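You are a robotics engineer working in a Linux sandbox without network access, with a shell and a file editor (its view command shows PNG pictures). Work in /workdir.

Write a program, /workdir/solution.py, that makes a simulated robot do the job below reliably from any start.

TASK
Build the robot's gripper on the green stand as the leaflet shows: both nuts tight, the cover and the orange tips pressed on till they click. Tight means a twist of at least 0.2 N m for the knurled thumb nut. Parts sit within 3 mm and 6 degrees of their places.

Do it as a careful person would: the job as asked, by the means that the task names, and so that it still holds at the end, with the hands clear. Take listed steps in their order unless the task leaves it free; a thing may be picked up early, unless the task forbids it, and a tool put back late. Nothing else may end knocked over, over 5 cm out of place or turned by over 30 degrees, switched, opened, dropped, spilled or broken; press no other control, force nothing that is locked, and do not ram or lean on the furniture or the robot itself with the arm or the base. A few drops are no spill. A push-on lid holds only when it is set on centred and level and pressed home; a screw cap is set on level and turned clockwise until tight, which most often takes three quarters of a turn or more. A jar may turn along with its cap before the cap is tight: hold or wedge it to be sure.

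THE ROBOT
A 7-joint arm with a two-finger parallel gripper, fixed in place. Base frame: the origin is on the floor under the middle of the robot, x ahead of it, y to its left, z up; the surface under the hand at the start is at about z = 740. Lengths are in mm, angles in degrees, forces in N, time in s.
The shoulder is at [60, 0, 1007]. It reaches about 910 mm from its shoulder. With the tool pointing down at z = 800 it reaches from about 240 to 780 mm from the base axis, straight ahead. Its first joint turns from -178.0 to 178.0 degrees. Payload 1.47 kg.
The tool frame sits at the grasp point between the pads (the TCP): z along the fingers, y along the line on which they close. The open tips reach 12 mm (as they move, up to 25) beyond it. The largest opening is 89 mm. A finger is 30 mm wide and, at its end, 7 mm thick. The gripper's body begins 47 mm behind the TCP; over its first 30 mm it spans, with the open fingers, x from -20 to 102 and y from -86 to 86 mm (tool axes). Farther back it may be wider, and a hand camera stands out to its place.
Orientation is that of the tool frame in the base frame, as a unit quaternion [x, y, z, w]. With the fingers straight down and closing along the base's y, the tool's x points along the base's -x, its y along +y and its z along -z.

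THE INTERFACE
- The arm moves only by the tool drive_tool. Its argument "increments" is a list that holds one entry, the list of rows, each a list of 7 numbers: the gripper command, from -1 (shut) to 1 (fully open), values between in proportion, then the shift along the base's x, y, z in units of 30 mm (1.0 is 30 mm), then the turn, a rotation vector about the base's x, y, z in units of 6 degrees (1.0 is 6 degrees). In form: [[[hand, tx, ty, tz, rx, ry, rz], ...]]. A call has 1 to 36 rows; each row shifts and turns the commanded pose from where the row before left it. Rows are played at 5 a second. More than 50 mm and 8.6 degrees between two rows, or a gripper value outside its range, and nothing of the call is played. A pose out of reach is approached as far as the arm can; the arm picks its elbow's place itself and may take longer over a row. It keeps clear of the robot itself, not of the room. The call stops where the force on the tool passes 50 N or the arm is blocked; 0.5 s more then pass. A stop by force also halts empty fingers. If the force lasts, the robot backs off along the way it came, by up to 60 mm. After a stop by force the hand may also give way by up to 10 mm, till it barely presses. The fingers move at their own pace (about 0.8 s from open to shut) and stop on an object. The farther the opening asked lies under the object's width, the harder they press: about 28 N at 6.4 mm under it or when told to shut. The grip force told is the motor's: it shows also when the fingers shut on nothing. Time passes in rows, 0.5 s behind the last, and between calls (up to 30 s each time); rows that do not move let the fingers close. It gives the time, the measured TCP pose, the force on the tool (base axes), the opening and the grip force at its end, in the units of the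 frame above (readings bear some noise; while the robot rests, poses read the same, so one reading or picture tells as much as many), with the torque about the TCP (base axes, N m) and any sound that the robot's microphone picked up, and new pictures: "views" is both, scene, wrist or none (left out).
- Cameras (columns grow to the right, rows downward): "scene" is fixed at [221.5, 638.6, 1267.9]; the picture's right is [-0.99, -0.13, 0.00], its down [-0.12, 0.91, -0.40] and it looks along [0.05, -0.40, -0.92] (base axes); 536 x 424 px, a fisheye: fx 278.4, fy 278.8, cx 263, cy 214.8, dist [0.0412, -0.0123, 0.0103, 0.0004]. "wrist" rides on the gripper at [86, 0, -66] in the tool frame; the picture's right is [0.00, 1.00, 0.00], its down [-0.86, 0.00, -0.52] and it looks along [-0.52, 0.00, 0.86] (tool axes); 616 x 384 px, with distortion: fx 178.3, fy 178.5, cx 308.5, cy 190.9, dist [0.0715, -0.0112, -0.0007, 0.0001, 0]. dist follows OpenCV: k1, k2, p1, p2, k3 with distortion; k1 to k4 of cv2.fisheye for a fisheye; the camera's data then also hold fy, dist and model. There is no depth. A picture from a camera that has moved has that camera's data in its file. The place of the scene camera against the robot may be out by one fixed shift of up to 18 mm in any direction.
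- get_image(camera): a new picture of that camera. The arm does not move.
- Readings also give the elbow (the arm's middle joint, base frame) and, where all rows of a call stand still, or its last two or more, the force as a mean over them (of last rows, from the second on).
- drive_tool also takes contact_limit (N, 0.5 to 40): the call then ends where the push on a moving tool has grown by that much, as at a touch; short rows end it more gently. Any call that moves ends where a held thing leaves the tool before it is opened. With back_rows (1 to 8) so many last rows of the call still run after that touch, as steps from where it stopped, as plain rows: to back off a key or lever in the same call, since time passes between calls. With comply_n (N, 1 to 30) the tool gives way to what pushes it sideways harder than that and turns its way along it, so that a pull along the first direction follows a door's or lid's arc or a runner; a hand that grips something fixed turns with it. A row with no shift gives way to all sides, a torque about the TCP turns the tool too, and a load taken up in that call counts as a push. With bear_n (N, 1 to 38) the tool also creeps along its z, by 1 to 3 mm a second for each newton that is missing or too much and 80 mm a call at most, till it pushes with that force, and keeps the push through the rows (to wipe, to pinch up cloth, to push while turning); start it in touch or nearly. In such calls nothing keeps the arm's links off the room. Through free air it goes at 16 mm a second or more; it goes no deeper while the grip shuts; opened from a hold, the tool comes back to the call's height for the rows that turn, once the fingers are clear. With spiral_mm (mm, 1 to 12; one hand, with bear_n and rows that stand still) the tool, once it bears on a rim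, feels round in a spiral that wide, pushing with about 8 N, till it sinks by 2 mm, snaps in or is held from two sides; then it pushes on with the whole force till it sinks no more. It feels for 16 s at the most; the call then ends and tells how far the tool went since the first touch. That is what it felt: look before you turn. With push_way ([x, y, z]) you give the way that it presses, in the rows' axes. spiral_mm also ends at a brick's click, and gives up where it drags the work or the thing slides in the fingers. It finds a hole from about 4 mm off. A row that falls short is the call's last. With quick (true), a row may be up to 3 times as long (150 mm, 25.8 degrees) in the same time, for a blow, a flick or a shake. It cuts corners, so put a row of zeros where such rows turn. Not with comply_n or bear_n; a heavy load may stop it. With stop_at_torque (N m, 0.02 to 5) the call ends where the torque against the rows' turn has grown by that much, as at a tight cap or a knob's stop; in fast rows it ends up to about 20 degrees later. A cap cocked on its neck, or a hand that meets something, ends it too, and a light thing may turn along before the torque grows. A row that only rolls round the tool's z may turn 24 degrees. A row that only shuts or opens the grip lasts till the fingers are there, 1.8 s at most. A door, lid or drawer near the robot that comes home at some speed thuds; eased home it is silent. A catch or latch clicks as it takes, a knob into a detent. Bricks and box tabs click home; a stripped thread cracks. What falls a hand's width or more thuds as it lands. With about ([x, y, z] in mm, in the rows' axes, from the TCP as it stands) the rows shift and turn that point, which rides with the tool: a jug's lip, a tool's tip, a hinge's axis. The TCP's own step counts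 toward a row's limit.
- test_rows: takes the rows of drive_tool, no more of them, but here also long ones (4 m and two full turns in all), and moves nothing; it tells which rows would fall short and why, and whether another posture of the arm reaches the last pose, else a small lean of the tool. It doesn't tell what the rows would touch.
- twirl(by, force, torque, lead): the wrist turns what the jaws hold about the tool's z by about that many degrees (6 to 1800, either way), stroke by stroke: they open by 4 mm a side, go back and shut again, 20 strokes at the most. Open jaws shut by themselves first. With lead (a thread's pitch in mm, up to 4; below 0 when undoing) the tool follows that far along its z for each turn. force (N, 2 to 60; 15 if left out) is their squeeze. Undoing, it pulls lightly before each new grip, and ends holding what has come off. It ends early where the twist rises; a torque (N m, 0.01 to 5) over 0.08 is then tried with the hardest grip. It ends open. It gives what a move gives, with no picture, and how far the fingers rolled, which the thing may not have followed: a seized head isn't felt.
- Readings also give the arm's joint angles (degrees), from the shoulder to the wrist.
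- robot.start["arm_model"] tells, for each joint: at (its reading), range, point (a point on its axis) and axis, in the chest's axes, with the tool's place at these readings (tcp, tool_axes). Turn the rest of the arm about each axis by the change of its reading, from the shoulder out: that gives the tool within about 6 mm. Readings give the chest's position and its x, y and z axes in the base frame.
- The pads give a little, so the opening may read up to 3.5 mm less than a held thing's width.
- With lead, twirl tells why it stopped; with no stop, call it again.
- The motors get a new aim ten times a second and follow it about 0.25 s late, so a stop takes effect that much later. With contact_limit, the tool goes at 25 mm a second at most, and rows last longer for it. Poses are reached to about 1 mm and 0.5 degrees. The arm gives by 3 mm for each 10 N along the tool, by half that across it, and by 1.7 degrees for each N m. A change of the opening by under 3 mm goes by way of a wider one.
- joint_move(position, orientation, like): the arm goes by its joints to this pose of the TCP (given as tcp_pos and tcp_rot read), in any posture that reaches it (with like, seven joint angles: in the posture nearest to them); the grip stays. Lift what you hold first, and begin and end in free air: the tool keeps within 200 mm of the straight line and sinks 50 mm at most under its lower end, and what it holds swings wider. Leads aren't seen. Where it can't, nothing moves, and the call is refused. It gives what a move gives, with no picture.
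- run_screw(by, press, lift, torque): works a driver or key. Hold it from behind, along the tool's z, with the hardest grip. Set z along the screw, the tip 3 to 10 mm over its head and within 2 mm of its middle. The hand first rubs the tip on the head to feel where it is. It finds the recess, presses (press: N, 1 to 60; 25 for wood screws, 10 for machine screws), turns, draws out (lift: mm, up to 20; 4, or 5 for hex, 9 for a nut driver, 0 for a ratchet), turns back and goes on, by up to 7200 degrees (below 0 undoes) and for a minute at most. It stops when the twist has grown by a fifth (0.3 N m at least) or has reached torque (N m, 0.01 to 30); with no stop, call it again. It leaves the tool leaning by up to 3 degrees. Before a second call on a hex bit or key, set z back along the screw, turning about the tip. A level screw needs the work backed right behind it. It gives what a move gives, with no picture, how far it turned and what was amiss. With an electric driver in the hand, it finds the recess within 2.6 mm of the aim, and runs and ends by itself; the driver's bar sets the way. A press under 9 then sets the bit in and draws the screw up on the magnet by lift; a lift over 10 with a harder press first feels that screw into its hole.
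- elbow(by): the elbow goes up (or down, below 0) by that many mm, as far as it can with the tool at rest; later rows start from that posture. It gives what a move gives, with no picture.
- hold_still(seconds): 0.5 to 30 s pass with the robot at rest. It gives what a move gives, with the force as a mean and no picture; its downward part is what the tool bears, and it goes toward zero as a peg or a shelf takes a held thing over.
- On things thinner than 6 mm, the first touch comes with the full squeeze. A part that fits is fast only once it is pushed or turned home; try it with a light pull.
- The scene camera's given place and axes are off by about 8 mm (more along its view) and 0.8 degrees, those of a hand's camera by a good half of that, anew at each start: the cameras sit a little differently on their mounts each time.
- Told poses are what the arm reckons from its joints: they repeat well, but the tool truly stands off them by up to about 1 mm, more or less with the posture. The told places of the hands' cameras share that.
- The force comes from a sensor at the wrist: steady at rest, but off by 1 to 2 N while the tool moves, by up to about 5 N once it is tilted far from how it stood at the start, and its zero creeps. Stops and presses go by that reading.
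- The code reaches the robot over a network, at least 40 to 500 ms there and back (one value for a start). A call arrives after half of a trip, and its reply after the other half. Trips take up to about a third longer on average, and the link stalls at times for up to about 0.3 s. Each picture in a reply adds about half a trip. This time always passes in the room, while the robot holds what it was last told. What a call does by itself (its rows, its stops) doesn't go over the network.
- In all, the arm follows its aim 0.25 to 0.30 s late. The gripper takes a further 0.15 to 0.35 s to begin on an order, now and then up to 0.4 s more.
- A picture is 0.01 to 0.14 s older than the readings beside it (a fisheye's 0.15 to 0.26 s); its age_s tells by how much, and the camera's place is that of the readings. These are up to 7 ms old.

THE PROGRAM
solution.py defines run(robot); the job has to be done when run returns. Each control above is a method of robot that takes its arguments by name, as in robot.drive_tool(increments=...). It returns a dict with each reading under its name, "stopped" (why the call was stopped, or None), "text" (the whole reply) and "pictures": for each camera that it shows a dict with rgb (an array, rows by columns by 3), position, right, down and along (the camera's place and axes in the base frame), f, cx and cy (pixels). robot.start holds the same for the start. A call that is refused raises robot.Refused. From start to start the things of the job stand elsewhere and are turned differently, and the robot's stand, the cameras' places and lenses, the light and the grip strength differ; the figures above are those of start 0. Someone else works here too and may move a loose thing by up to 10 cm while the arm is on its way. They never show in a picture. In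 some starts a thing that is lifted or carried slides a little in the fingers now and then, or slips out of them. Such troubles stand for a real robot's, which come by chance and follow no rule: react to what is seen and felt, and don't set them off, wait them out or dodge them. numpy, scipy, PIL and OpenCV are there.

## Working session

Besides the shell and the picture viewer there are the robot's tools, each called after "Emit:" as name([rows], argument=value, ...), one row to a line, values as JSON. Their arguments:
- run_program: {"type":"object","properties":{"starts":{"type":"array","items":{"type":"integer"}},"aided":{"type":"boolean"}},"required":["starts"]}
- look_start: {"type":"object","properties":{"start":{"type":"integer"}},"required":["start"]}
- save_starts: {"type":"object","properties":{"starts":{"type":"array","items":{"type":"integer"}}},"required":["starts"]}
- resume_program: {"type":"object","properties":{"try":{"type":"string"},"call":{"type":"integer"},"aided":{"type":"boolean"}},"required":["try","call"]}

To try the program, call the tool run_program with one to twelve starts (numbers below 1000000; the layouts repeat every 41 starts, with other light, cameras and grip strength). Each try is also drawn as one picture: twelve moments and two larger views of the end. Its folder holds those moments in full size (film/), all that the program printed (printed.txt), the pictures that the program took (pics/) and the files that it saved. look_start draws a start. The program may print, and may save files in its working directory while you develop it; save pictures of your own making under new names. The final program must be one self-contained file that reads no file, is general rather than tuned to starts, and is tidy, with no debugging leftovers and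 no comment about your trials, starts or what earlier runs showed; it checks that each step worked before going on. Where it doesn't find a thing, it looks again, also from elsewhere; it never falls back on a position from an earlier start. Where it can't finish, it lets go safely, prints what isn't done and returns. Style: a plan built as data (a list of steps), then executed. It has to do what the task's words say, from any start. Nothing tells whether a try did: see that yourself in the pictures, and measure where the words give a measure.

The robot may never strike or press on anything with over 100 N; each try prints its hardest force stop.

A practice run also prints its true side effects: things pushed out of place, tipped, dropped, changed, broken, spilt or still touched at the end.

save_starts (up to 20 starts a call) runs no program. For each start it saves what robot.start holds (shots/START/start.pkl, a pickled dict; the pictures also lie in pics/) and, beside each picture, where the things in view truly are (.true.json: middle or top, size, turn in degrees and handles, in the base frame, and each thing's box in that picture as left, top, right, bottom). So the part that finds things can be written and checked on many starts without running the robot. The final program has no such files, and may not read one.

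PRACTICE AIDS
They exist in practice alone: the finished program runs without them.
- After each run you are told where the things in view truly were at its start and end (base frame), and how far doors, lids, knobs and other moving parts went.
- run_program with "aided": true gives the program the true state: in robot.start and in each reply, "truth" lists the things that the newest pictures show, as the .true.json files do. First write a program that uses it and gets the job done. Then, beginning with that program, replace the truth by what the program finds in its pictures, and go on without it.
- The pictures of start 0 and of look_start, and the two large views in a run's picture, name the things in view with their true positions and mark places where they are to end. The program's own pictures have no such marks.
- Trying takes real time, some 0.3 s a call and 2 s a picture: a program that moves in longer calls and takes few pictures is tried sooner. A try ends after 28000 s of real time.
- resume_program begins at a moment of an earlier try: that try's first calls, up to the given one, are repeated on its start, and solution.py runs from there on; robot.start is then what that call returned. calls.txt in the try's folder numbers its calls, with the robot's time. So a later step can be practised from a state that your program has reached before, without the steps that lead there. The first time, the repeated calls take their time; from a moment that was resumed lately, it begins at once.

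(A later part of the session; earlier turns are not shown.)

Emit:
run_program(starts=[144,145,146,147,148,149,150,151,152,153,154,155], aided=true)

```text
start 144: the program ran to its end; ended at 1244 s after 581 calls; force stops 0; side effects: none; picture: runs/022_start144/film.png
truly, at the start (base frame, mm): brass centring ring middle [419.0, 597.0, 754.0], turned -161.0 degrees; steel dowel pin middle [153.0, 732.0, 762.0], turned 13.0 degrees; steel dowel pin middle [163.0, 685.0, 762.0], turned 13.0 degrees; black gripper housing middle [89.0, 609.0, 764.0], turned -32.0 degrees; brass pinion middle [238.0, 419.0, 747.0], turned 49.0 degrees; toothed steel jaw middle [266.0, 663.0, 762.0], turned 132.0 degrees; aluminium gripper finger middle [525.0, 169.0, 771.0], turned 99.0 degrees; toothed steel jaw middle [307.0, 355.0, 762.0], turned 39.0 degrees; aluminium gripper finger middle [675.0, 375.0, 771.0], turned 155.0 degrees; blue gripper cover middle [487.0, 284.0, 756.0], turned -27.0 degrees; knurled thumb nut middle [170.0, 818.0, 758.0], turned 87.0 degrees; orange grip tip middle [579.0, 471.0, 751.0], turned 19.0 degrees; knurled thumb nut middle [251.0, 570.0, 758.0], turned -134.0 degrees; orange grip tip middle [389.0, 410.0, 751.0], turned 106.0 degrees; cover rest middle [487.0, 284.0, 746.0], turned -27.0 degrees
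truly, at the end (base frame, mm): black gripper housing middle [368.0, 536.0, 793.0], turned -45.0 degrees; aluminium gripper finger middle [393.0, 511.0, 852.0], turned 135.0 degrees; aluminium gripper finger middle [343.0, 562.0, 852.0], turned -45.0 degrees; blue gripper cover middle [368.0, 536.0, 814.0], turned 135.0 degrees; knurled thumb nut middle [428.0, 476.0, 798.0], turned 143.0 degrees; orange grip tip middle [389.0, 515.0, 880.0], turned -45.0 degrees; knurled thumb nut middle [308.0, 596.0, 798.0], turned -60.0 degrees; orange grip tip middle [347.0, 558.0, 881.0], turned -46.0 degrees; cover rest middle [487.0, 284.0, 746.0], turned -27.0 degrees; dowel block middle [154.0, 708.0, 748.0], turned -81.0 degrees; gripper leaflet middle [533.0, 707.0, 873.0], turned -45.0 degrees
Setback: the dowel pin slipped out of the fingers.
Setback: the finger slipped out of the fingers.
Setback: the orange tip slipped out of the fingers.
The gripper is built.

start 145: the program ran to its end; ended at 2157 s after 1016 calls; force stops 0; side effects: none; picture: runs/022_start145/film.png
truly, at the start (base frame, mm): brass centring ring middle [519.0, 346.0, 754.0], turned 35.0 degrees; steel dowel pin middle [177.0, 653.0, 762.0], turned 45.0 degrees; steel dowel pin middle [211.0, 619.0, 762.0], turned 45.0 degrees; black gripper housing middle [157.0, 423.0, 764.0], turned -59.0 degrees; brass pinion middle [294.0, 533.0, 747.0], turned -150.0 degrees; toothed steel jaw middle [319.0, 366.0, 762.0], turned -54.0 degrees; aluminium gripper finger middle [508.0, 432.0, 771.0], turned -110.0 degrees; toothed steel jaw middle [388.0, 197.0, 762.0], turned -11.0 degrees; aluminium gripper finger middle [564.0, 271.0, 771.0], turned -76.0 degrees;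 blue gripper cover middle [542.0, 178.0, 756.0], turned -43.0 degrees; knurled thumb nut middle [249.0, 771.0, 758.0], turned -131.0 degrees; orange grip tip middle [608.0, 40.0, 751.0], turned -166.0 degrees; knurled thumb nut middle [61.0, 637.0, 758.0], turned -166.0 degrees; orange grip tip middle [682.0, 301.0, 751.0], turned 115.0 degrees; dowel block middle [194.0, 636.0, 748.0], turned -45.0 degrees
truly, at the end (base frame, mm): black gripper housing middle [403.0, 430.0, 793.0], turned -45.0 degrees; aluminium gripper finger middle [378.0, 456.0, 852.0], turned -45.0 degrees; aluminium gripper finger middle [428.0, 405.0, 852.0], turned 135.0 degrees; blue gripper cover middle [403.0, 430.0, 814.0], turned 135.0 degrees; knurled thumb nut middle [343.0, 490.0, 798.0], turned -48.0 degrees; orange grip tip middle [608.0, 40.0, 751.0], turned -166.0 degrees; knurled thumb nut middle [463.0, 370.0, 798.0], turned -136.0 degrees; orange grip tip middle [435.0, 243.0, 751.0], turned -60.0 degrees; cover rest middle [542.0, 178.0, 746.0], turned -44.0 degrees; gripper leaflet middle [508.0, 656.0, 873.0], turned -45.0 degrees; dowel block middle [194.0, 636.0, 748.0], turned -45.0 degrees
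Setback: the jaw slipped out of the fingers.
Setback: the finger slipped out of the fingers.
Setback: the orange tip slipped out of the fingers.
Setback: the orange tip lay where the hand could not grip it.
Setback: the orange tip lay where the hand could not grip it.
Setback: the orange tip lay where the hand could not grip it.
Stopped: the orange tip could not be fitted. Not done: orange tip, orange tip.

start 146: the program ran to its end; ended at 1259 s after 593 calls; force stops 0; side effects: none; picture: runs/022_start146/film.png
truly, at the start (base frame, mm): brass centring ring middle [259.0, 381.0, 754.0], turned 45.0 degrees; steel dowel pin middle [172.0, 534.0, 762.0], turned 68.0 degrees; steel dowel pin middle [217.0, 517.0, 762.0], turned 68.0 degrees; black gripper housing middle [77.0, 458.0, 764.0], turned -77.0 degrees; brass pinion middle [385.0, 100.0, 747.0], turned 49.0 degrees; toothed steel jaw middle [234.0, 322.0, 762.0], turned 154.0 degrees; aluminium gripper finger middle [298.0, 168.0, 771.0], turned 47.0 degrees; toothed steel jaw middle [537.0, 33.0, 762.0], turned -84.0 degrees; aluminium gripper finger middle [376.0, 203.0, 771.0], turned -175.0 degrees; blue gripper cover middle [572.0, 153.0, 756.0], turned -81.0 degrees; knurled thumb nut middle [345.0, 514.0, 758.0], turned 4.0 degrees; orange grip tip middle [558.0, 276.0, 751.0], turned 28.0 degrees; knurled thumb nut middle [276.0, 685.0, 758.0], turned -49.0 degrees; orange grip tip middle [736.0, 149.0, 751.0], turned -80.0 degrees; dowel block middle [195.0, 525.0, 748.0], turned -22.0 degrees
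truly, at the end (base frame, mm): black gripper housing middle [403.0, 359.0, 793.0], turned -46.0 degrees; toothed steel jaw middle [391.0, 373.0, 818.0], turned -45.0 degrees; aluminium gripper finger middle [428.0, 334.0, 852.0], turned 135.0 degrees; aluminium gripper finger middle [377.0, 386.0, 852.0], turned -44.0 degrees; blue gripper cover middle [403.0, 359.0, 814.0], turned 135.0 degrees; knurled thumb nut middle [343.0, 419.0, 798.0], turned 71.0 degrees; orange grip tip middle [381.0, 382.0, 880.0], turned 135.0 degrees; knurled thumb nut middle [463.0, 299.0, 798.0], turned -146.0 degrees; orange grip tip middle [424.0, 338.0, 880.0], turned 135.0 degrees; dowel block middle [195.0, 525.0, 748.0], turned -22.0 degrees; cover rest middle [572.0, 153.0, 746.0], turned -81.0 degrees; gripper leaflet middle [561.0, 530.0, 873.0], turned -47.0 degrees
Setback: the dowel pin slipped out of the fingers.
Setback: the pinion slipped out of the fingers.
Setback: the cover slipped out of the fingers.
The gripper is built.

start 147: the program ran to its end; ended at 1568 s after 621 calls; force stops 0; side effects: none; picture: runs/022_start147/film.png
truly, at the start (base frame, mm): brass centring ring middle [520.0, 317.0, 754.0], turned 45.0 degrees; steel dowel pin middle [465.0, 247.0, 762.0], turned 35.0 degrees; steel dowel pin middle [492.0, 208.0, 762.0], turned 35.0 degrees; black gripper housing middle [381.0, 232.0, 764.0], turned -90.0 degrees; brass pinion middle [397.0, 54.0, 747.0], turned 66.0 degrees; toothed steel jaw middle [399.0, -44.0, 762.0], turned 80.0 degrees; aluminium gripper finger middle [333.0, -298.0, 771.0], turned -79.0 degrees; toothed steel jaw middle [553.0, -146.0, 762.0], turned 14.0 degrees; aluminium gripper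 finger middle [623.0, -300.0, 771.0], turned -57.0 degrees; blue gripper cover middle [440.0, -278.0, 756.0], turned -91.0 degrees; knurled thumb nut middle [360.0, 99.0, 758.0], turned -8.0 degrees; orange grip tip middle [468.0, -176.0, 751.0], turned 179.0 degrees; knurled thumb nut middle [333.0, -63.0, 758.0], turned -130.0 degrees; orange grip tip middle [373.0, -175.0, 751.0], turned -32.0 degrees; cover rest middle [440.0, -278.0, 746.0], turned -91.0 degrees; bare collet chuck middle [459.0, -431.0, 789.0], turned -97.0 degrees
truly, at the end (base frame, mm): black gripper housing middle [489.0, 20.0, 793.0], turned -90.0 degrees; aluminium gripper finger middle [489.0, -16.0, 852.0], turned 90.0 degrees; aluminium gripper finger middle [489.0, 56.0, 852.0], turned -90.0 degrees; blue gripper cover middle [489.0, 20.0, 814.0], turned 90.0 degrees; knurled thumb nut middle [489.0, 104.0, 798.0], turned 61.0 degrees; orange grip tip middle [489.0, -10.0, 880.0], turned 91.0 degrees; knurled thumb nut middle [489.0, -66.0, 798.0], turned 179.0 degrees; orange grip tip middle [489.0, 50.0, 880.0], turned 89.0 degrees; dowel block middle [479.0, 228.0, 748.0], turned -55.0 degrees; gripper leaflet middle [733.0, 13.0, 873.0], turned -91.0 degrees; cover rest middle [440.0, -278.0, 746.0], turned -91.0 degrees
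Setback: the jaw slipped out of the fingers.
Setback: the orange tip is not between the fingers as it should be.
Setback: the orange tip slipped out of the fingers.
Setback: the orange tip has slid in the fingers.
Setback: the orange tip slipped out of the fingers.
The gripper is built.

start 148: the program ran to its end; ended at 2180 s after 1089 calls; force stops 0; side effects: none; picture: runs/022_start148/film.png
truly, at the start (base frame, mm): brass centring ring middle [227.0, 429.0, 754.0], turned -123.0 degrees; black gripper housing middle [109.0, 445.0, 764.0], turned 130.0 degrees; brass pinion middle [208.0, 503.0, 747.0], turned -148.0 degrees; toothed steel jaw middle [255.0, 353.0, 762.0], turned 109.0 degrees; aluminium gripper finger middle [582.0, 198.0, 771.0], turned 153.0 degrees; toothed steel jaw middle [312.0, 209.0, 762.0], turned 102.0 degrees; aluminium gripper finger middle [249.0, 263.0, 771.0], turned -152.0 degrees; blue gripper cover middle [464.0, 217.0, 756.0], turned -10.0 degrees; knurled thumb nut middle [263.0, 620.0, 758.0], turned 136.0 degrees; orange grip tip middle [490.0, 374.0, 751.0], turned 1.0 degrees; knurled thumb nut middle [375.0, 503.0, 758.0], turned 62.0 degrees; orange grip tip middle [551.0, 278.0, 751.0], turned -2.0 degrees; cover rest middle [464.0, 217.0, 746.0], turned -10.0 degrees; bare collet chuck middle [629.0, 90.0, 789.0], turned -52.0 degrees; green marker ring middle [573.0, -23.0, 747.0], turned 45.0 degrees; bare collet chuck middle [700.0, 20.0, 789.0], turned -41.0 degrees
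truly, at the end (base frame, mm): black gripper housing middle [333.0, 430.0, 793.0], turned 135.0 degrees; aluminium gripper finger middle [358.0, 406.0, 852.0], turned 135.0 degrees; aluminium gripper finger middle [307.0, 456.0, 852.0], turned -43.0 degrees; blue gripper cover middle [333.0, 430.0, 814.0], turned 135.0 degrees; knurled thumb nut middle [393.0, 370.0, 798.0], turned -169.0 degrees; orange grip tip middle [630.0, 326.0, 755.0], turned 120.0 degrees; knurled thumb nut middle [272.0, 490.0, 798.0], turned 131.0 degrees; orange grip tip middle [312.0, 452.0, 880.0], turned 136.0 degrees; dowel block middle [119.0, 563.0, 748.0], turned -63.0 degrees; cover rest middle [464.0, 217.0, 746.0], turned -10.0 degrees; gripper leaflet middle [506.0, 603.0, 873.0], turned -45.0 degrees
Setback: the pinion slipped out of the fingers.
Setback: the orange tip slipped out of the fingers.
Setback: the finger has shifted.
Setback: the finger lay where the hand could not grip it.
Setback: the finger lay where the hand could not grip it.
Setback: the finger lay where the hand could not grip it.
Stopped: the orange tip could not be fitted. Not done: orange tip.

start 149: the program ran to its end; ended at 2142 s after 1022 calls; force stops 0; side effects: none; picture: runs/022_start149/film.png
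truly, at the start (base frame, mm): brass centring ring middle [236.0, 366.0, 754.0], turned -43.0 degrees; steel dowel pin middle [269.0, 588.0, 762.0], turned 35.0 degrees; steel dowel pin middle [297.0, 548.0, 762.0], turned 35.0 degrees; black gripper housing middle [186.0, 525.0, 764.0], turned -50.0 degrees; brass pinion middle [269.0, 690.0, 747.0], turned -88.0 degrees; toothed steel jaw middle [523.0, 483.0, 762.0], turned -45.0 degrees; aluminium gripper finger middle [463.0, 321.0, 771.0], turned -63.0 degrees; toothed steel jaw middle [474.0, 235.0, 762.0], turned -175.0 degrees; aluminium gripper finger middle [675.0, 128.0, 771.0], turned 66.0 degrees; blue gripper cover middle [636.0, 295.0, 756.0], turned -38.0 degrees; knurled thumb nut middle [342.0, 501.0, 758.0], turned 17.0 degrees; orange grip tip middle [788.0, 198.0, 751.0], turned 116.0 degrees; knurled thumb nut middle [362.0, 666.0, 758.0], turned 97.0 degrees; orange grip tip middle [514.0, 90.0, 751.0], turned -132.0 degrees; dowel block middle [283.0, 568.0, 748.0], turned -55.0 degrees
truly, at the end (base frame, mm): black gripper housing middle [474.0, 430.0, 793.0], turned -45.0 degrees; toothed steel jaw middle [462.0, 444.0, 818.0], turned -45.0 degrees; aluminium gripper finger middle [448.0, 457.0, 852.0], turned -45.0 degrees; aluminium gripper finger middle [500.0, 405.0, 852.0], turned 135.0 degrees; blue gripper cover middle [474.0, 430.0, 814.0], turned 135.0 degrees; knurled thumb nut middle [414.0, 490.0, 798.0], turned 85.0 degrees; orange grip tip middle [453.0, 453.0, 880.0], turned 135.0 degrees; knurled thumb nut middle [534.0, 370.0, 798.0], turned 20.0 degrees; orange grip tip middle [496.0, 409.0, 880.0], turned 135.0 degrees; dowel block middle [283.0, 568.0, 748.0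], turned -55.0 degrees; cover rest middle [637.0, 295.0, 746.0], turned -38.0 degrees; gripper leaflet middle [646.0, 602.0, 873.0], turned -45.0 degrees
Setback: the pinion slipped out of the fingers.
Setback: the jaw slipped out of the fingers.
Setback: the finger slipped out of the fingers.
Setback: the orange tip slipped out of the fingers.
Setback: the orange tip slipped out of the fingers.
Setback: the orange tip slipped out of the fingers.
The gripper is built.

start 150: the program ran to its end; ended at 1185 s after 443 calls; force stops 0; side effects: none; picture: runs/022_start150/film.png
truly, at the start (base frame, mm): brass centring ring middle [335.0, 343.0, 754.0], turned 138.0 degrees; steel dowel pin middle [222.0, 722.0, 762.0], turned 58.0 degrees; steel dowel pin middle [263.0, 697.0, 762.0], turned 58.0 degrees; black gripper housing middle [114.0, 637.0, 764.0], turned -42.0 degrees; brass pinion middle [288.0, 513.0, 747.0], turned -68.0 degrees; toothed steel jaw middle [532.0, 207.0, 762.0], turned 90.0 degrees; aluminium gripper finger middle [697.0, 448.0, 771.0], turned -158.0 degrees; toothed steel jaw middle [203.0, 511.0, 762.0], turned 32.0 degrees; aluminium gripper finger middle [704.0, 326.0, 771.0], turned 107.0 degrees; blue gripper cover middle [567.0, 352.0, 756.0], turned -49.0 degrees; knurled thumb nut middle [142.0, 713.0, 758.0], turned -72.0 degrees; orange grip tip middle [431.0, 356.0, 751.0], turned 77.0 degrees; knurled thumb nut middle [381.0, 489.0, 758.0], turned 32.0 degrees; orange grip tip middle [399.0, 437.0, 751.0], turned -121.0 degrees; cover rest middle [567.0, 352.0, 746.0], turned -49.0 degrees; bare collet chuck middle [735.0, 196.0, 789.0], turned -52.0 degrees
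truly, at the end (base frame, mm): black gripper housing middle [439.0, 536.0, 793.0], turned -45.0 degrees; brass pinion middle [439.0, 536.0, 803.0], turned -98.0 degrees; toothed steel jaw middle [449.0, 525.0, 818.0], turned 135.0 degrees; aluminium gripper finger middle [697.0, 448.0, 771.0], turned -158.0 degrees; toothed steel jaw middle [425.0, 549.0, 818.0], turned -46.0 degrees; aluminium gripper finger middle [704.0, 326.0, 771.0], turned 107.0 degrees; blue gripper cover middle [398.0, 493.0, 756.0], turned 135.0 degrees; knurled thumb nut middle [499.0, 476.0, 798.0], turned 1.0 degrees; orange grip tip middle [431.0, 356.0, 751.0], turned 77.0 degrees; knurled thumb nut middle [378.0, 596.0, 798.0], turned 107.0 degrees; orange grip tip middle [399.0, 437.0, 751.0], turned -121.0 degrees; gripper leaflet middle [524.0, 682.0, 873.0], turned -35.0 degrees; cover rest middle [567.0, 352.0, 746.0], turned -49.0 degrees; dowel block middle [242.0, 709.0, 748.0], turned -31.0 degrees
Setback: the housing slipped out of the fingers.
Setback: the jaw slipped out of the fingers.
Setback: the cover slipped out of the fingers.
Stopped: a cover is not to be found. Not done: cover, finger, finger, orange tip, orange tip.

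start 151: the program ran to its end; ended at 1589 s after 694 calls; force stops 0; side effects: none; picture: runs/022_start151/film.png
truly, at the start (base frame, mm): brass centring ring middle [96.0, 542.0, 754.0], turned 177.0 degrees; steel dowel pin middle [177.0, 557.0, 762.0], turned 81.0 degrees; steel dowel pin middle [225.0, 549.0, 762.0], turned 81.0 degrees; black gripper housing middle [166.0, 385.0, 764.0], turned -55.0 degrees; brass pinion middle [373.0, 523.0, 747.0], turned 147.0 degrees; toothed steel jaw middle [303.0, 251.0, 762.0], turned 173.0 degrees; aluminium gripper finger middle [493.0, 38.0, 771.0], turned 147.0 degrees; toothed steel jaw middle [450.0, 426.0, 762.0], turned 139.0 degrees; aluminium gripper finger middle [527.0, 79.0, 771.0], turned -80.0 degrees; blue gripper cover middle [462.0, 152.0, 756.0], turned -69.0 degrees; knurled thumb nut middle [38.0, 456.0, 758.0], turned -77.0 degrees; orange grip tip middle [298.0, 517.0, 751.0], turned 53.0 degrees; knurled thumb nut middle [185.0, 669.0, 758.0], turned -95.0 degrees; orange grip tip middle [557.0, 202.0, 751.0], turned 60.0 degrees; dowel block middle [201.0, 553.0, 748.0], turned -9.0 degrees
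truly, at the end (base frame, mm): black gripper housing middle [404.0, 359.0, 793.0], turned -45.0 degrees; aluminium gripper finger middle [429.0, 335.0, 852.0], turned 136.0 degrees; toothed steel jaw middle [391.0, 372.0, 818.0], turned -45.0 degrees; aluminium gripper finger middle [378.0, 386.0, 852.0], turned -45.0 degrees; blue gripper cover middle [404.0, 359.0, 814.0], turned 135.0 degrees; knurled thumb nut middle [343.0, 419.0, 798.0], turned -6.0 degrees; orange grip tip middle [382.0, 382.0, 880.0], turned -45.0 degrees; knurled thumb nut middle [463.0, 299.0, 798.0], turned -83.0 degrees; orange grip tip middle [425.0, 339.0, 880.0], turned -44.0 degrees; cover rest middle [462.0, 153.0, 746.0], turned -69.0 degrees; dowel block middle [202.0, 552.0, 748.0], turned -9.0 degrees; gripper leaflet middle [577.0, 532.0, 873.0], turned -45.0 degrees
Setback: the dowel pin slipped out of the fingers.
Setback: the jaw slipped out of the fingers.
Setback: the orange tip slipped out of the fingers.
Setback: the orange tip did not go in.
The gripper is built.

start 152: the program ran to its end; ended at 2441 s after 1188 calls; force stops 0; side effects: none; picture: runs/022_start152/film.png
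truly, at the start (base frame, mm): brass centring ring middle [236.0, 591.0, 754.0], turned 115.0 degrees; steel dowel pin middle [77.0, 597.0, 762.0], turned 10.0 degrees; steel dowel pin middle [86.0, 550.0, 762.0], turned 10.0 degrees; black gripper housing middle [209.0, 786.0, 764.0], turned 34.0 degrees; brass pinion middle [441.0, 132.0, 747.0], turned -19.0 degrees; toothed steel jaw middle [107.0, 407.0, 762.0], turned -177.0 degrees; aluminium gripper finger middle [549.0, 63.0, 771.0], turned 100.0 degrees; toothed steel jaw middle [367.0, 523.0, 762.0], turned 87.0 degrees; aluminium gripper finger middle [187.0, 450.0, 771.0], turned 37.0 degrees; blue gripper cover middle [520.0, 247.0, 756.0], turned -46.0 degrees; knurled thumb nut middle [143.0, 640.0, 758.0], turned 113.0 degrees; orange grip tip middle [448.0, 319.0, 751.0], turned 132.0 degrees; knurled thumb nut middle [34.0, 450.0, 758.0], turned 28.0 degrees; orange grip tip middle [639.0, 239.0, 751.0], turned -166.0 degrees; gripper leaflet middle [543.0, 565.0, 873.0], turned -44.0 degrees; cover rest middle [520.0, 247.0, 746.0], turned -46.0 degrees
truly, at the end (base frame, mm): black gripper housing middle [333.0, 430.0, 793.0], turned 135.0 degrees; aluminium gripper finger middle [358.0, 405.0, 852.0], turned 134.0 degrees; aluminium gripper finger middle [308.0, 456.0, 852.0], turned -45.0 degrees; blue gripper cover middle [333.0, 430.0, 814.0], turned 135.0 degrees; knurled thumb nut middle [272.0, 490.0, 798.0], turned 180.0 degrees; orange grip tip middle [313.0, 452.0, 880.0], turned -45.0 degrees; knurled thumb nut middle [393.0, 370.0, 798.0], turned 70.0 degrees; orange grip tip middle [354.0, 410.0, 880.0], turned -45.0 degrees; dowel block middle [84.0, 574.0, 748.0], turned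 -79.0 degrees; cover rest middle [521.0, 250.0, 746.0], turned -48.0 degrees; gripper leaflet middle [543.0, 565.0, 873.0], turned -44.0 degrees
Setback: the dowel pin slipped out of the fingers.
Setback: the dowel pin slipped out of the fingers.
Setback: the dowel pin is not between the fingers as it should be.
Setback: the dowel pin is not between the fingers as it should be.
Setback: the dowel pin does not sit at the right height.
Setback: the thumb nut slipped out of the fingers.
Setback: the cover slipped out of the fingers.
Setback: the finger slipped out of the fingers.
Setback: the finger slipped out of the fingers.
Setback: the orange tip has slid in the fingers.
The gripper is built.

start 153: the program ran to its end; ended at 1385 s after 547 calls; force stops 0; side effects: none; picture: runs/022_start153/film.png
truly, at the start (base frame, mm): brass centring ring middle [290.0, 283.0, 754.0], turned -65.0 degrees; steel dowel pin middle [507.0, 400.0, 762.0], turned -4.0 degrees; steel dowel pin middle [503.0, 352.0, 762.0], turned -4.0 degrees; black gripper housing middle [368.0, 247.0, 764.0], turned -100.0 degrees; brass pinion middle [583.0, -51.0, 747.0], turned 130.0 degrees; toothed steel jaw middle [355.0, 2.0, 762.0], turned 137.0 degrees; aluminium gripper finger middle [594.0, -249.0, 771.0], turned 111.0 degrees; toothed steel jaw middle [318.0, -88.0, 762.0], turned -2.0 degrees; aluminium gripper finger middle [473.0, -172.0, 771.0], turned 40.0 degrees; blue gripper cover middle [385.0, -199.0, 756.0], turned -81.0 degrees; knurled thumb nut middle [550.0, 249.0, 758.0], turned -123.0 degrees; orange grip tip middle [426.0, -79.0, 751.0], turned -154.0 degrees; knurled thumb nut middle [555.0, 58.0, 758.0], turned -107.0 degrees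; orange grip tip middle [589.0, 138.0, 751.0], turned 3.0 degrees; dowel block middle [505.0, 376.0, 748.0], turned -94.0 degrees; gripper leaflet middle [724.0, 94.0, 873.0], turned -88.0 degrees
truly, at the end (base frame, mm): black gripper housing middle [490.0, 69.0, 793.0], turned -90.0 degrees; aluminium gripper finger middle [490.0, 33.0, 852.0], turned 90.0 degrees; aluminium gripper finger middle [490.0, 106.0, 852.0], turned -90.0 degrees; blue gripper cover middle [490.0, 69.0, 814.0], turned 90.0 degrees; knurled thumb nut middle [489.0, 154.0, 798.0], turned -68.0 degrees; orange grip tip middle [490.0, 39.0, 880.0], turned -90.0 degrees; knurled thumb nut middle [489.0, -16.0, 798.0], turned -173.0 degrees; orange grip tip middle [490.0, 100.0, 880.0], turned -90.0 degrees; cover rest middle [381.0, -202.0, 746.0], turned -79.0 degrees; gripper leaflet middle [724.0, 94.0, 873.0], turned -88.0 degrees; dowel block middle [505.0, 376.0, 748.0], turned -94.0 degrees
Setback: the jaw slipped out of the fingers.
Setback: the cover slipped out of the fingers.
Setback: the finger slipped out of the fingers.
The gripper is built.

start 154: the program ran to its end; ended at 1485 s after 633 calls; force stops 0; side effects: none; picture: runs/022_start154/film.png
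truly, at the start (base frame, mm): brass centring ring middle [99.0, 564.0, 754.0], turned 172.0 degrees; steel dowel pin middle [208.0, 660.0, 762.0], turned 46.0 degrees; steel dowel pin middle [242.0, 627.0, 762.0], turned 46.0 degrees; black gripper housing middle [279.0, 459.0, 764.0], turned -71.0 degrees; brass pinion middle [483.0, 307.0, 747.0], turned 17.0 degrees; toothed steel jaw middle [336.0, 646.0, 762.0], turned -117.0 degrees; aluminium gripper finger middle [609.0, 41.0, 771.0], turned 149.0 degrees; toothed steel jaw middle [429.0, 263.0, 762.0], turned 43.0 degrees; aluminium gripper finger middle [684.0, 376.0, 771.0], turned -95.0 degrees; blue gripper cover middle [614.0, 253.0, 756.0], turned -29.0 degrees; knurled thumb nut middle [102.0, 650.0, 758.0], turned 94.0 degrees; orange grip tip middle [445.0, 577.0, 751.0], turned -93.0 degrees; knurled thumb nut middle [309.0, 715.0, 758.0], turned 5.0 degrees; orange grip tip middle [518.0, 155.0, 751.0], turned -86.0 degrees; cover rest middle [614.0, 253.0, 746.0], turned -29.0 degrees; gripper leaflet middle [573.0, 663.0, 873.0], turned -48.0 degrees
truly, at the end (base frame, mm): black gripper housing middle [439.0, 466.0, 793.0], turned -45.0 degrees; aluminium gripper finger middle [464.0, 441.0, 852.0], turned 135.0 degrees; aluminium gripper finger middle [414.0, 492.0, 852.0], turned -45.0 degrees; blue gripper cover middle [439.0, 466.0, 814.0], turned 135.0 degrees; knurled thumb nut middle [378.0, 525.0, 798.0], turned 178.0 degrees; orange grip tip middle [418.0, 488.0, 880.0], turned -45.0 degrees; knurled thumb nut middle [499.0, 405.0, 798.0], turned -94.0 degrees; orange grip tip middle [460.0, 445.0, 880.0], turned -44.0 degrees; dowel block middle [225.0, 643.0, 748.0],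 turned -44.0 degrees; cover rest middle [615.0, 254.0, 746.0], turned -29.0 degrees; gripper leaflet middle [573.0, 663.0, 873.0], turned -48.0 degrees
Setback: the dowel pin slipped out of the fingers.
Setback: the thumb nut slipped out of the fingers.
Setback: the jaw slipped out of the fingers.
Setback: the cover slipped out of the fingers.
Setback: the cover lay where the hand could not grip it.
Setback: the orange tip is not between the fingers as it should be.
The gripper is built.

start 155: the program ran to its end; ended at 2215 s after 835 calls; force stops 0; side effects: none; picture: runs/022_start155/film.png
truly, at the start (base frame, mm): brass centring ring middle [312.0, 770.0, 754.0], turned -56.0 degrees; steel dowel pin middle [190.0, 639.0, 762.0], turned 36.0 degrees; steel dowel pin middle [219.0, 601.0, 762.0], turned 36.0 degrees; black gripper housing middle [6.0, 534.0, 764.0], turned 159.0 degrees; brass pinion middle [421.0, 311.0, 747.0], turned -48.0 degrees; toothed steel jaw middle [278.0, 338.0, 762.0], turned -74.0 degrees; aluminium gripper finger middle [351.0, 134.0, 771.0], turned -55.0 degrees; toothed steel jaw middle [178.0, 448.0, 762.0], turned -167.0 degrees; aluminium gripper finger middle [558.0, 295.0, 771.0], turned -57.0 degrees; blue gripper cover middle [477.0, 202.0, 756.0], turned -24.0 degrees; knurled thumb nut middle [153.0, 592.0, 758.0], turned -139.0 degrees; orange grip tip middle [441.0, 75.0, 751.0], turned 166.0 degrees; knurled thumb nut middle [165.0, 773.0, 758.0], turned -104.0 degrees; orange grip tip middle [382.0, 289.0, 751.0], turned 126.0 degrees; dowel block middle [205.0, 620.0, 748.0], turned -54.0 degrees; gripper leaflet middle [479.0, 577.0, 873.0], turned -45.0 degrees
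truly, at the end (base frame, mm): black gripper housing middle [333.0, 430.0, 793.0], turned 135.0 degrees; brass pinion middle [333.0, 431.0, 803.0], turned 38.0 degrees; toothed steel jaw middle [321.0, 442.0, 818.0], turned -45.0 degrees; aluminium gripper finger middle [351.0, 134.0, 771.0], turned -55.0 degrees; toothed steel jaw middle [224.0, 397.0, 748.0], turned -28.0 degrees; aluminium gripper finger middle [558.0, 295.0, 771.0], turned -57.0 degrees; blue gripper cover middle [477.0, 202.0, 756.0], turned -24.0 degrees; knurled thumb nut middle [272.0, 490.0, 798.0], turned -86.0 degrees; orange grip tip middle [441.0, 75.0, 751.0], turned 166.0 degrees; knurled thumb nut middle [393.0, 370.0, 798.0], turned -47.0 degrees; orange grip tip middle [382.0, 289.0, 751.0], turned 126.0 degrees; gripper leaflet middle [486.0, 574.0, 873.0], turned -46.0 degrees; cover rest middle [477.0, 202.0, 746.0], turned -24.0 degrees; dowel block middle [205.0, 620.0, 748.0], turned -54.0 degrees
Setback: the fingers met something on the way to the centring ring.
Setback: the pinion slipped out of the fingers.
Setback: the jaw slipped out of the fingers.
Setback: the jaw slipped out of the fingers.
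Setback: the fingers met something on the way to the jaw.
Setback: the fingers met something on the way to the jaw.
Setback: the fingers met something on the way to the jaw.
Setback: the jaw slipped out of the fingers.
Setback: the jaw is not between the fingers as it should be.
Setback: the jaw is not between the fingers as it should be.
Setback: the jaw is not between the fingers as it should be.
Setback: the jaw has shifted.
Setback: the jaw is not between the fingers as it should be.
Setback: the fingers met something on the way to the jaw.
Setback: the jaw slipped out of the fingers.
Setback: the jaw is not between the fingers as it should be.
Setback: the fingers met something on the way to the jaw.
Stopped: the jaw could not be fitted. Not done: jaw, cover, finger, finger, orange tip, orange tip.
```

```bash
cd /workdir; ls; ls runs | tail -30; wc -l dev/*.py; cat dev/lg.sh
```

```text
bak
dev
pics
runs
shots
solution.py
start0
tmp
020_start126
020_start127
020_start128
020_start129
020_start130
020_start131
021_start132
021_start133
021_start134
021_start135
021_start136
021_start137
021_start138
021_start139
021_start140
021_start141
021_start142
021_start143
022_start144
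022_start145
022_start146
022_start147
022_start148
022_start149
022_start150
022_start151
022_start152
022_start153
022_start154
022_start155
    74 dev/a_geom.py
   196 dev/b_shapes.py
     5 dev/build.py
    35 dev/c_hand.py
   279 dev/d_view.py
   186 dev/e_arm.py
   138 dev/f_parts.py
    30 dev/fault.py
   343 dev/g_bench.py
   223 dev/h_grasp.py
    75 dev/hook.py
   520 dev/i_job.py
    11 dev/t_124.py
    27 dev/t_back.py
     9 dev/t_cal.py
     6 dev/t_cov.py
    20 dev/t_det.py
    18 dev/t_flip.py
    23 dev/t_hand.py
    15 dev/t_hand2.py
    15 dev/t_ins.py
    29 dev/t_lie.py
    12 dev/t_mos.py
    14 dev/t_ortho.py
    39 dev/t_plan.py
    34 dev/t_rec.py
    13 dev/t_rel.py
     5 dev/t_s.py
    10 dev/t_s114.py
     9 dev/t_seek.py
    13 dev/t_show.py
    32 dev/t_stand.py
    20 dev/t_stock.py
    14 dev/t_sup.py
     8 dev/t_x.py
    26 dev/tl.py
    16 dev/tr.py
    20 dev/tt.py
  2562 total
#!/bin/bash
# lg.sh dir pattern before after : compact log excerpt
grep -v " test_" /workdir/runs/$1/log.txt | sed -e "s/stopped in row \([0-9]*\): the force on the tool changed.*/TOUCH row \1/" -e "s/; the commanded pose.*//" -e "s/{'views': 'wrist'}/LOOK/" -e "s/'contact_limit': /lim/" -e "s/ drive / /" | awk '!($3==1 && $4 ~ /^\[/ && $0 !~ /heard|stopped/ && lastw==$(NF-1)) {print} {if ($0 !~ /^##/) lastw=$(NF-1)}' | uniq | grep -E -m ${5:-1} -B$3 -A$4 "$2" | cut -c1-${W:-190}
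```

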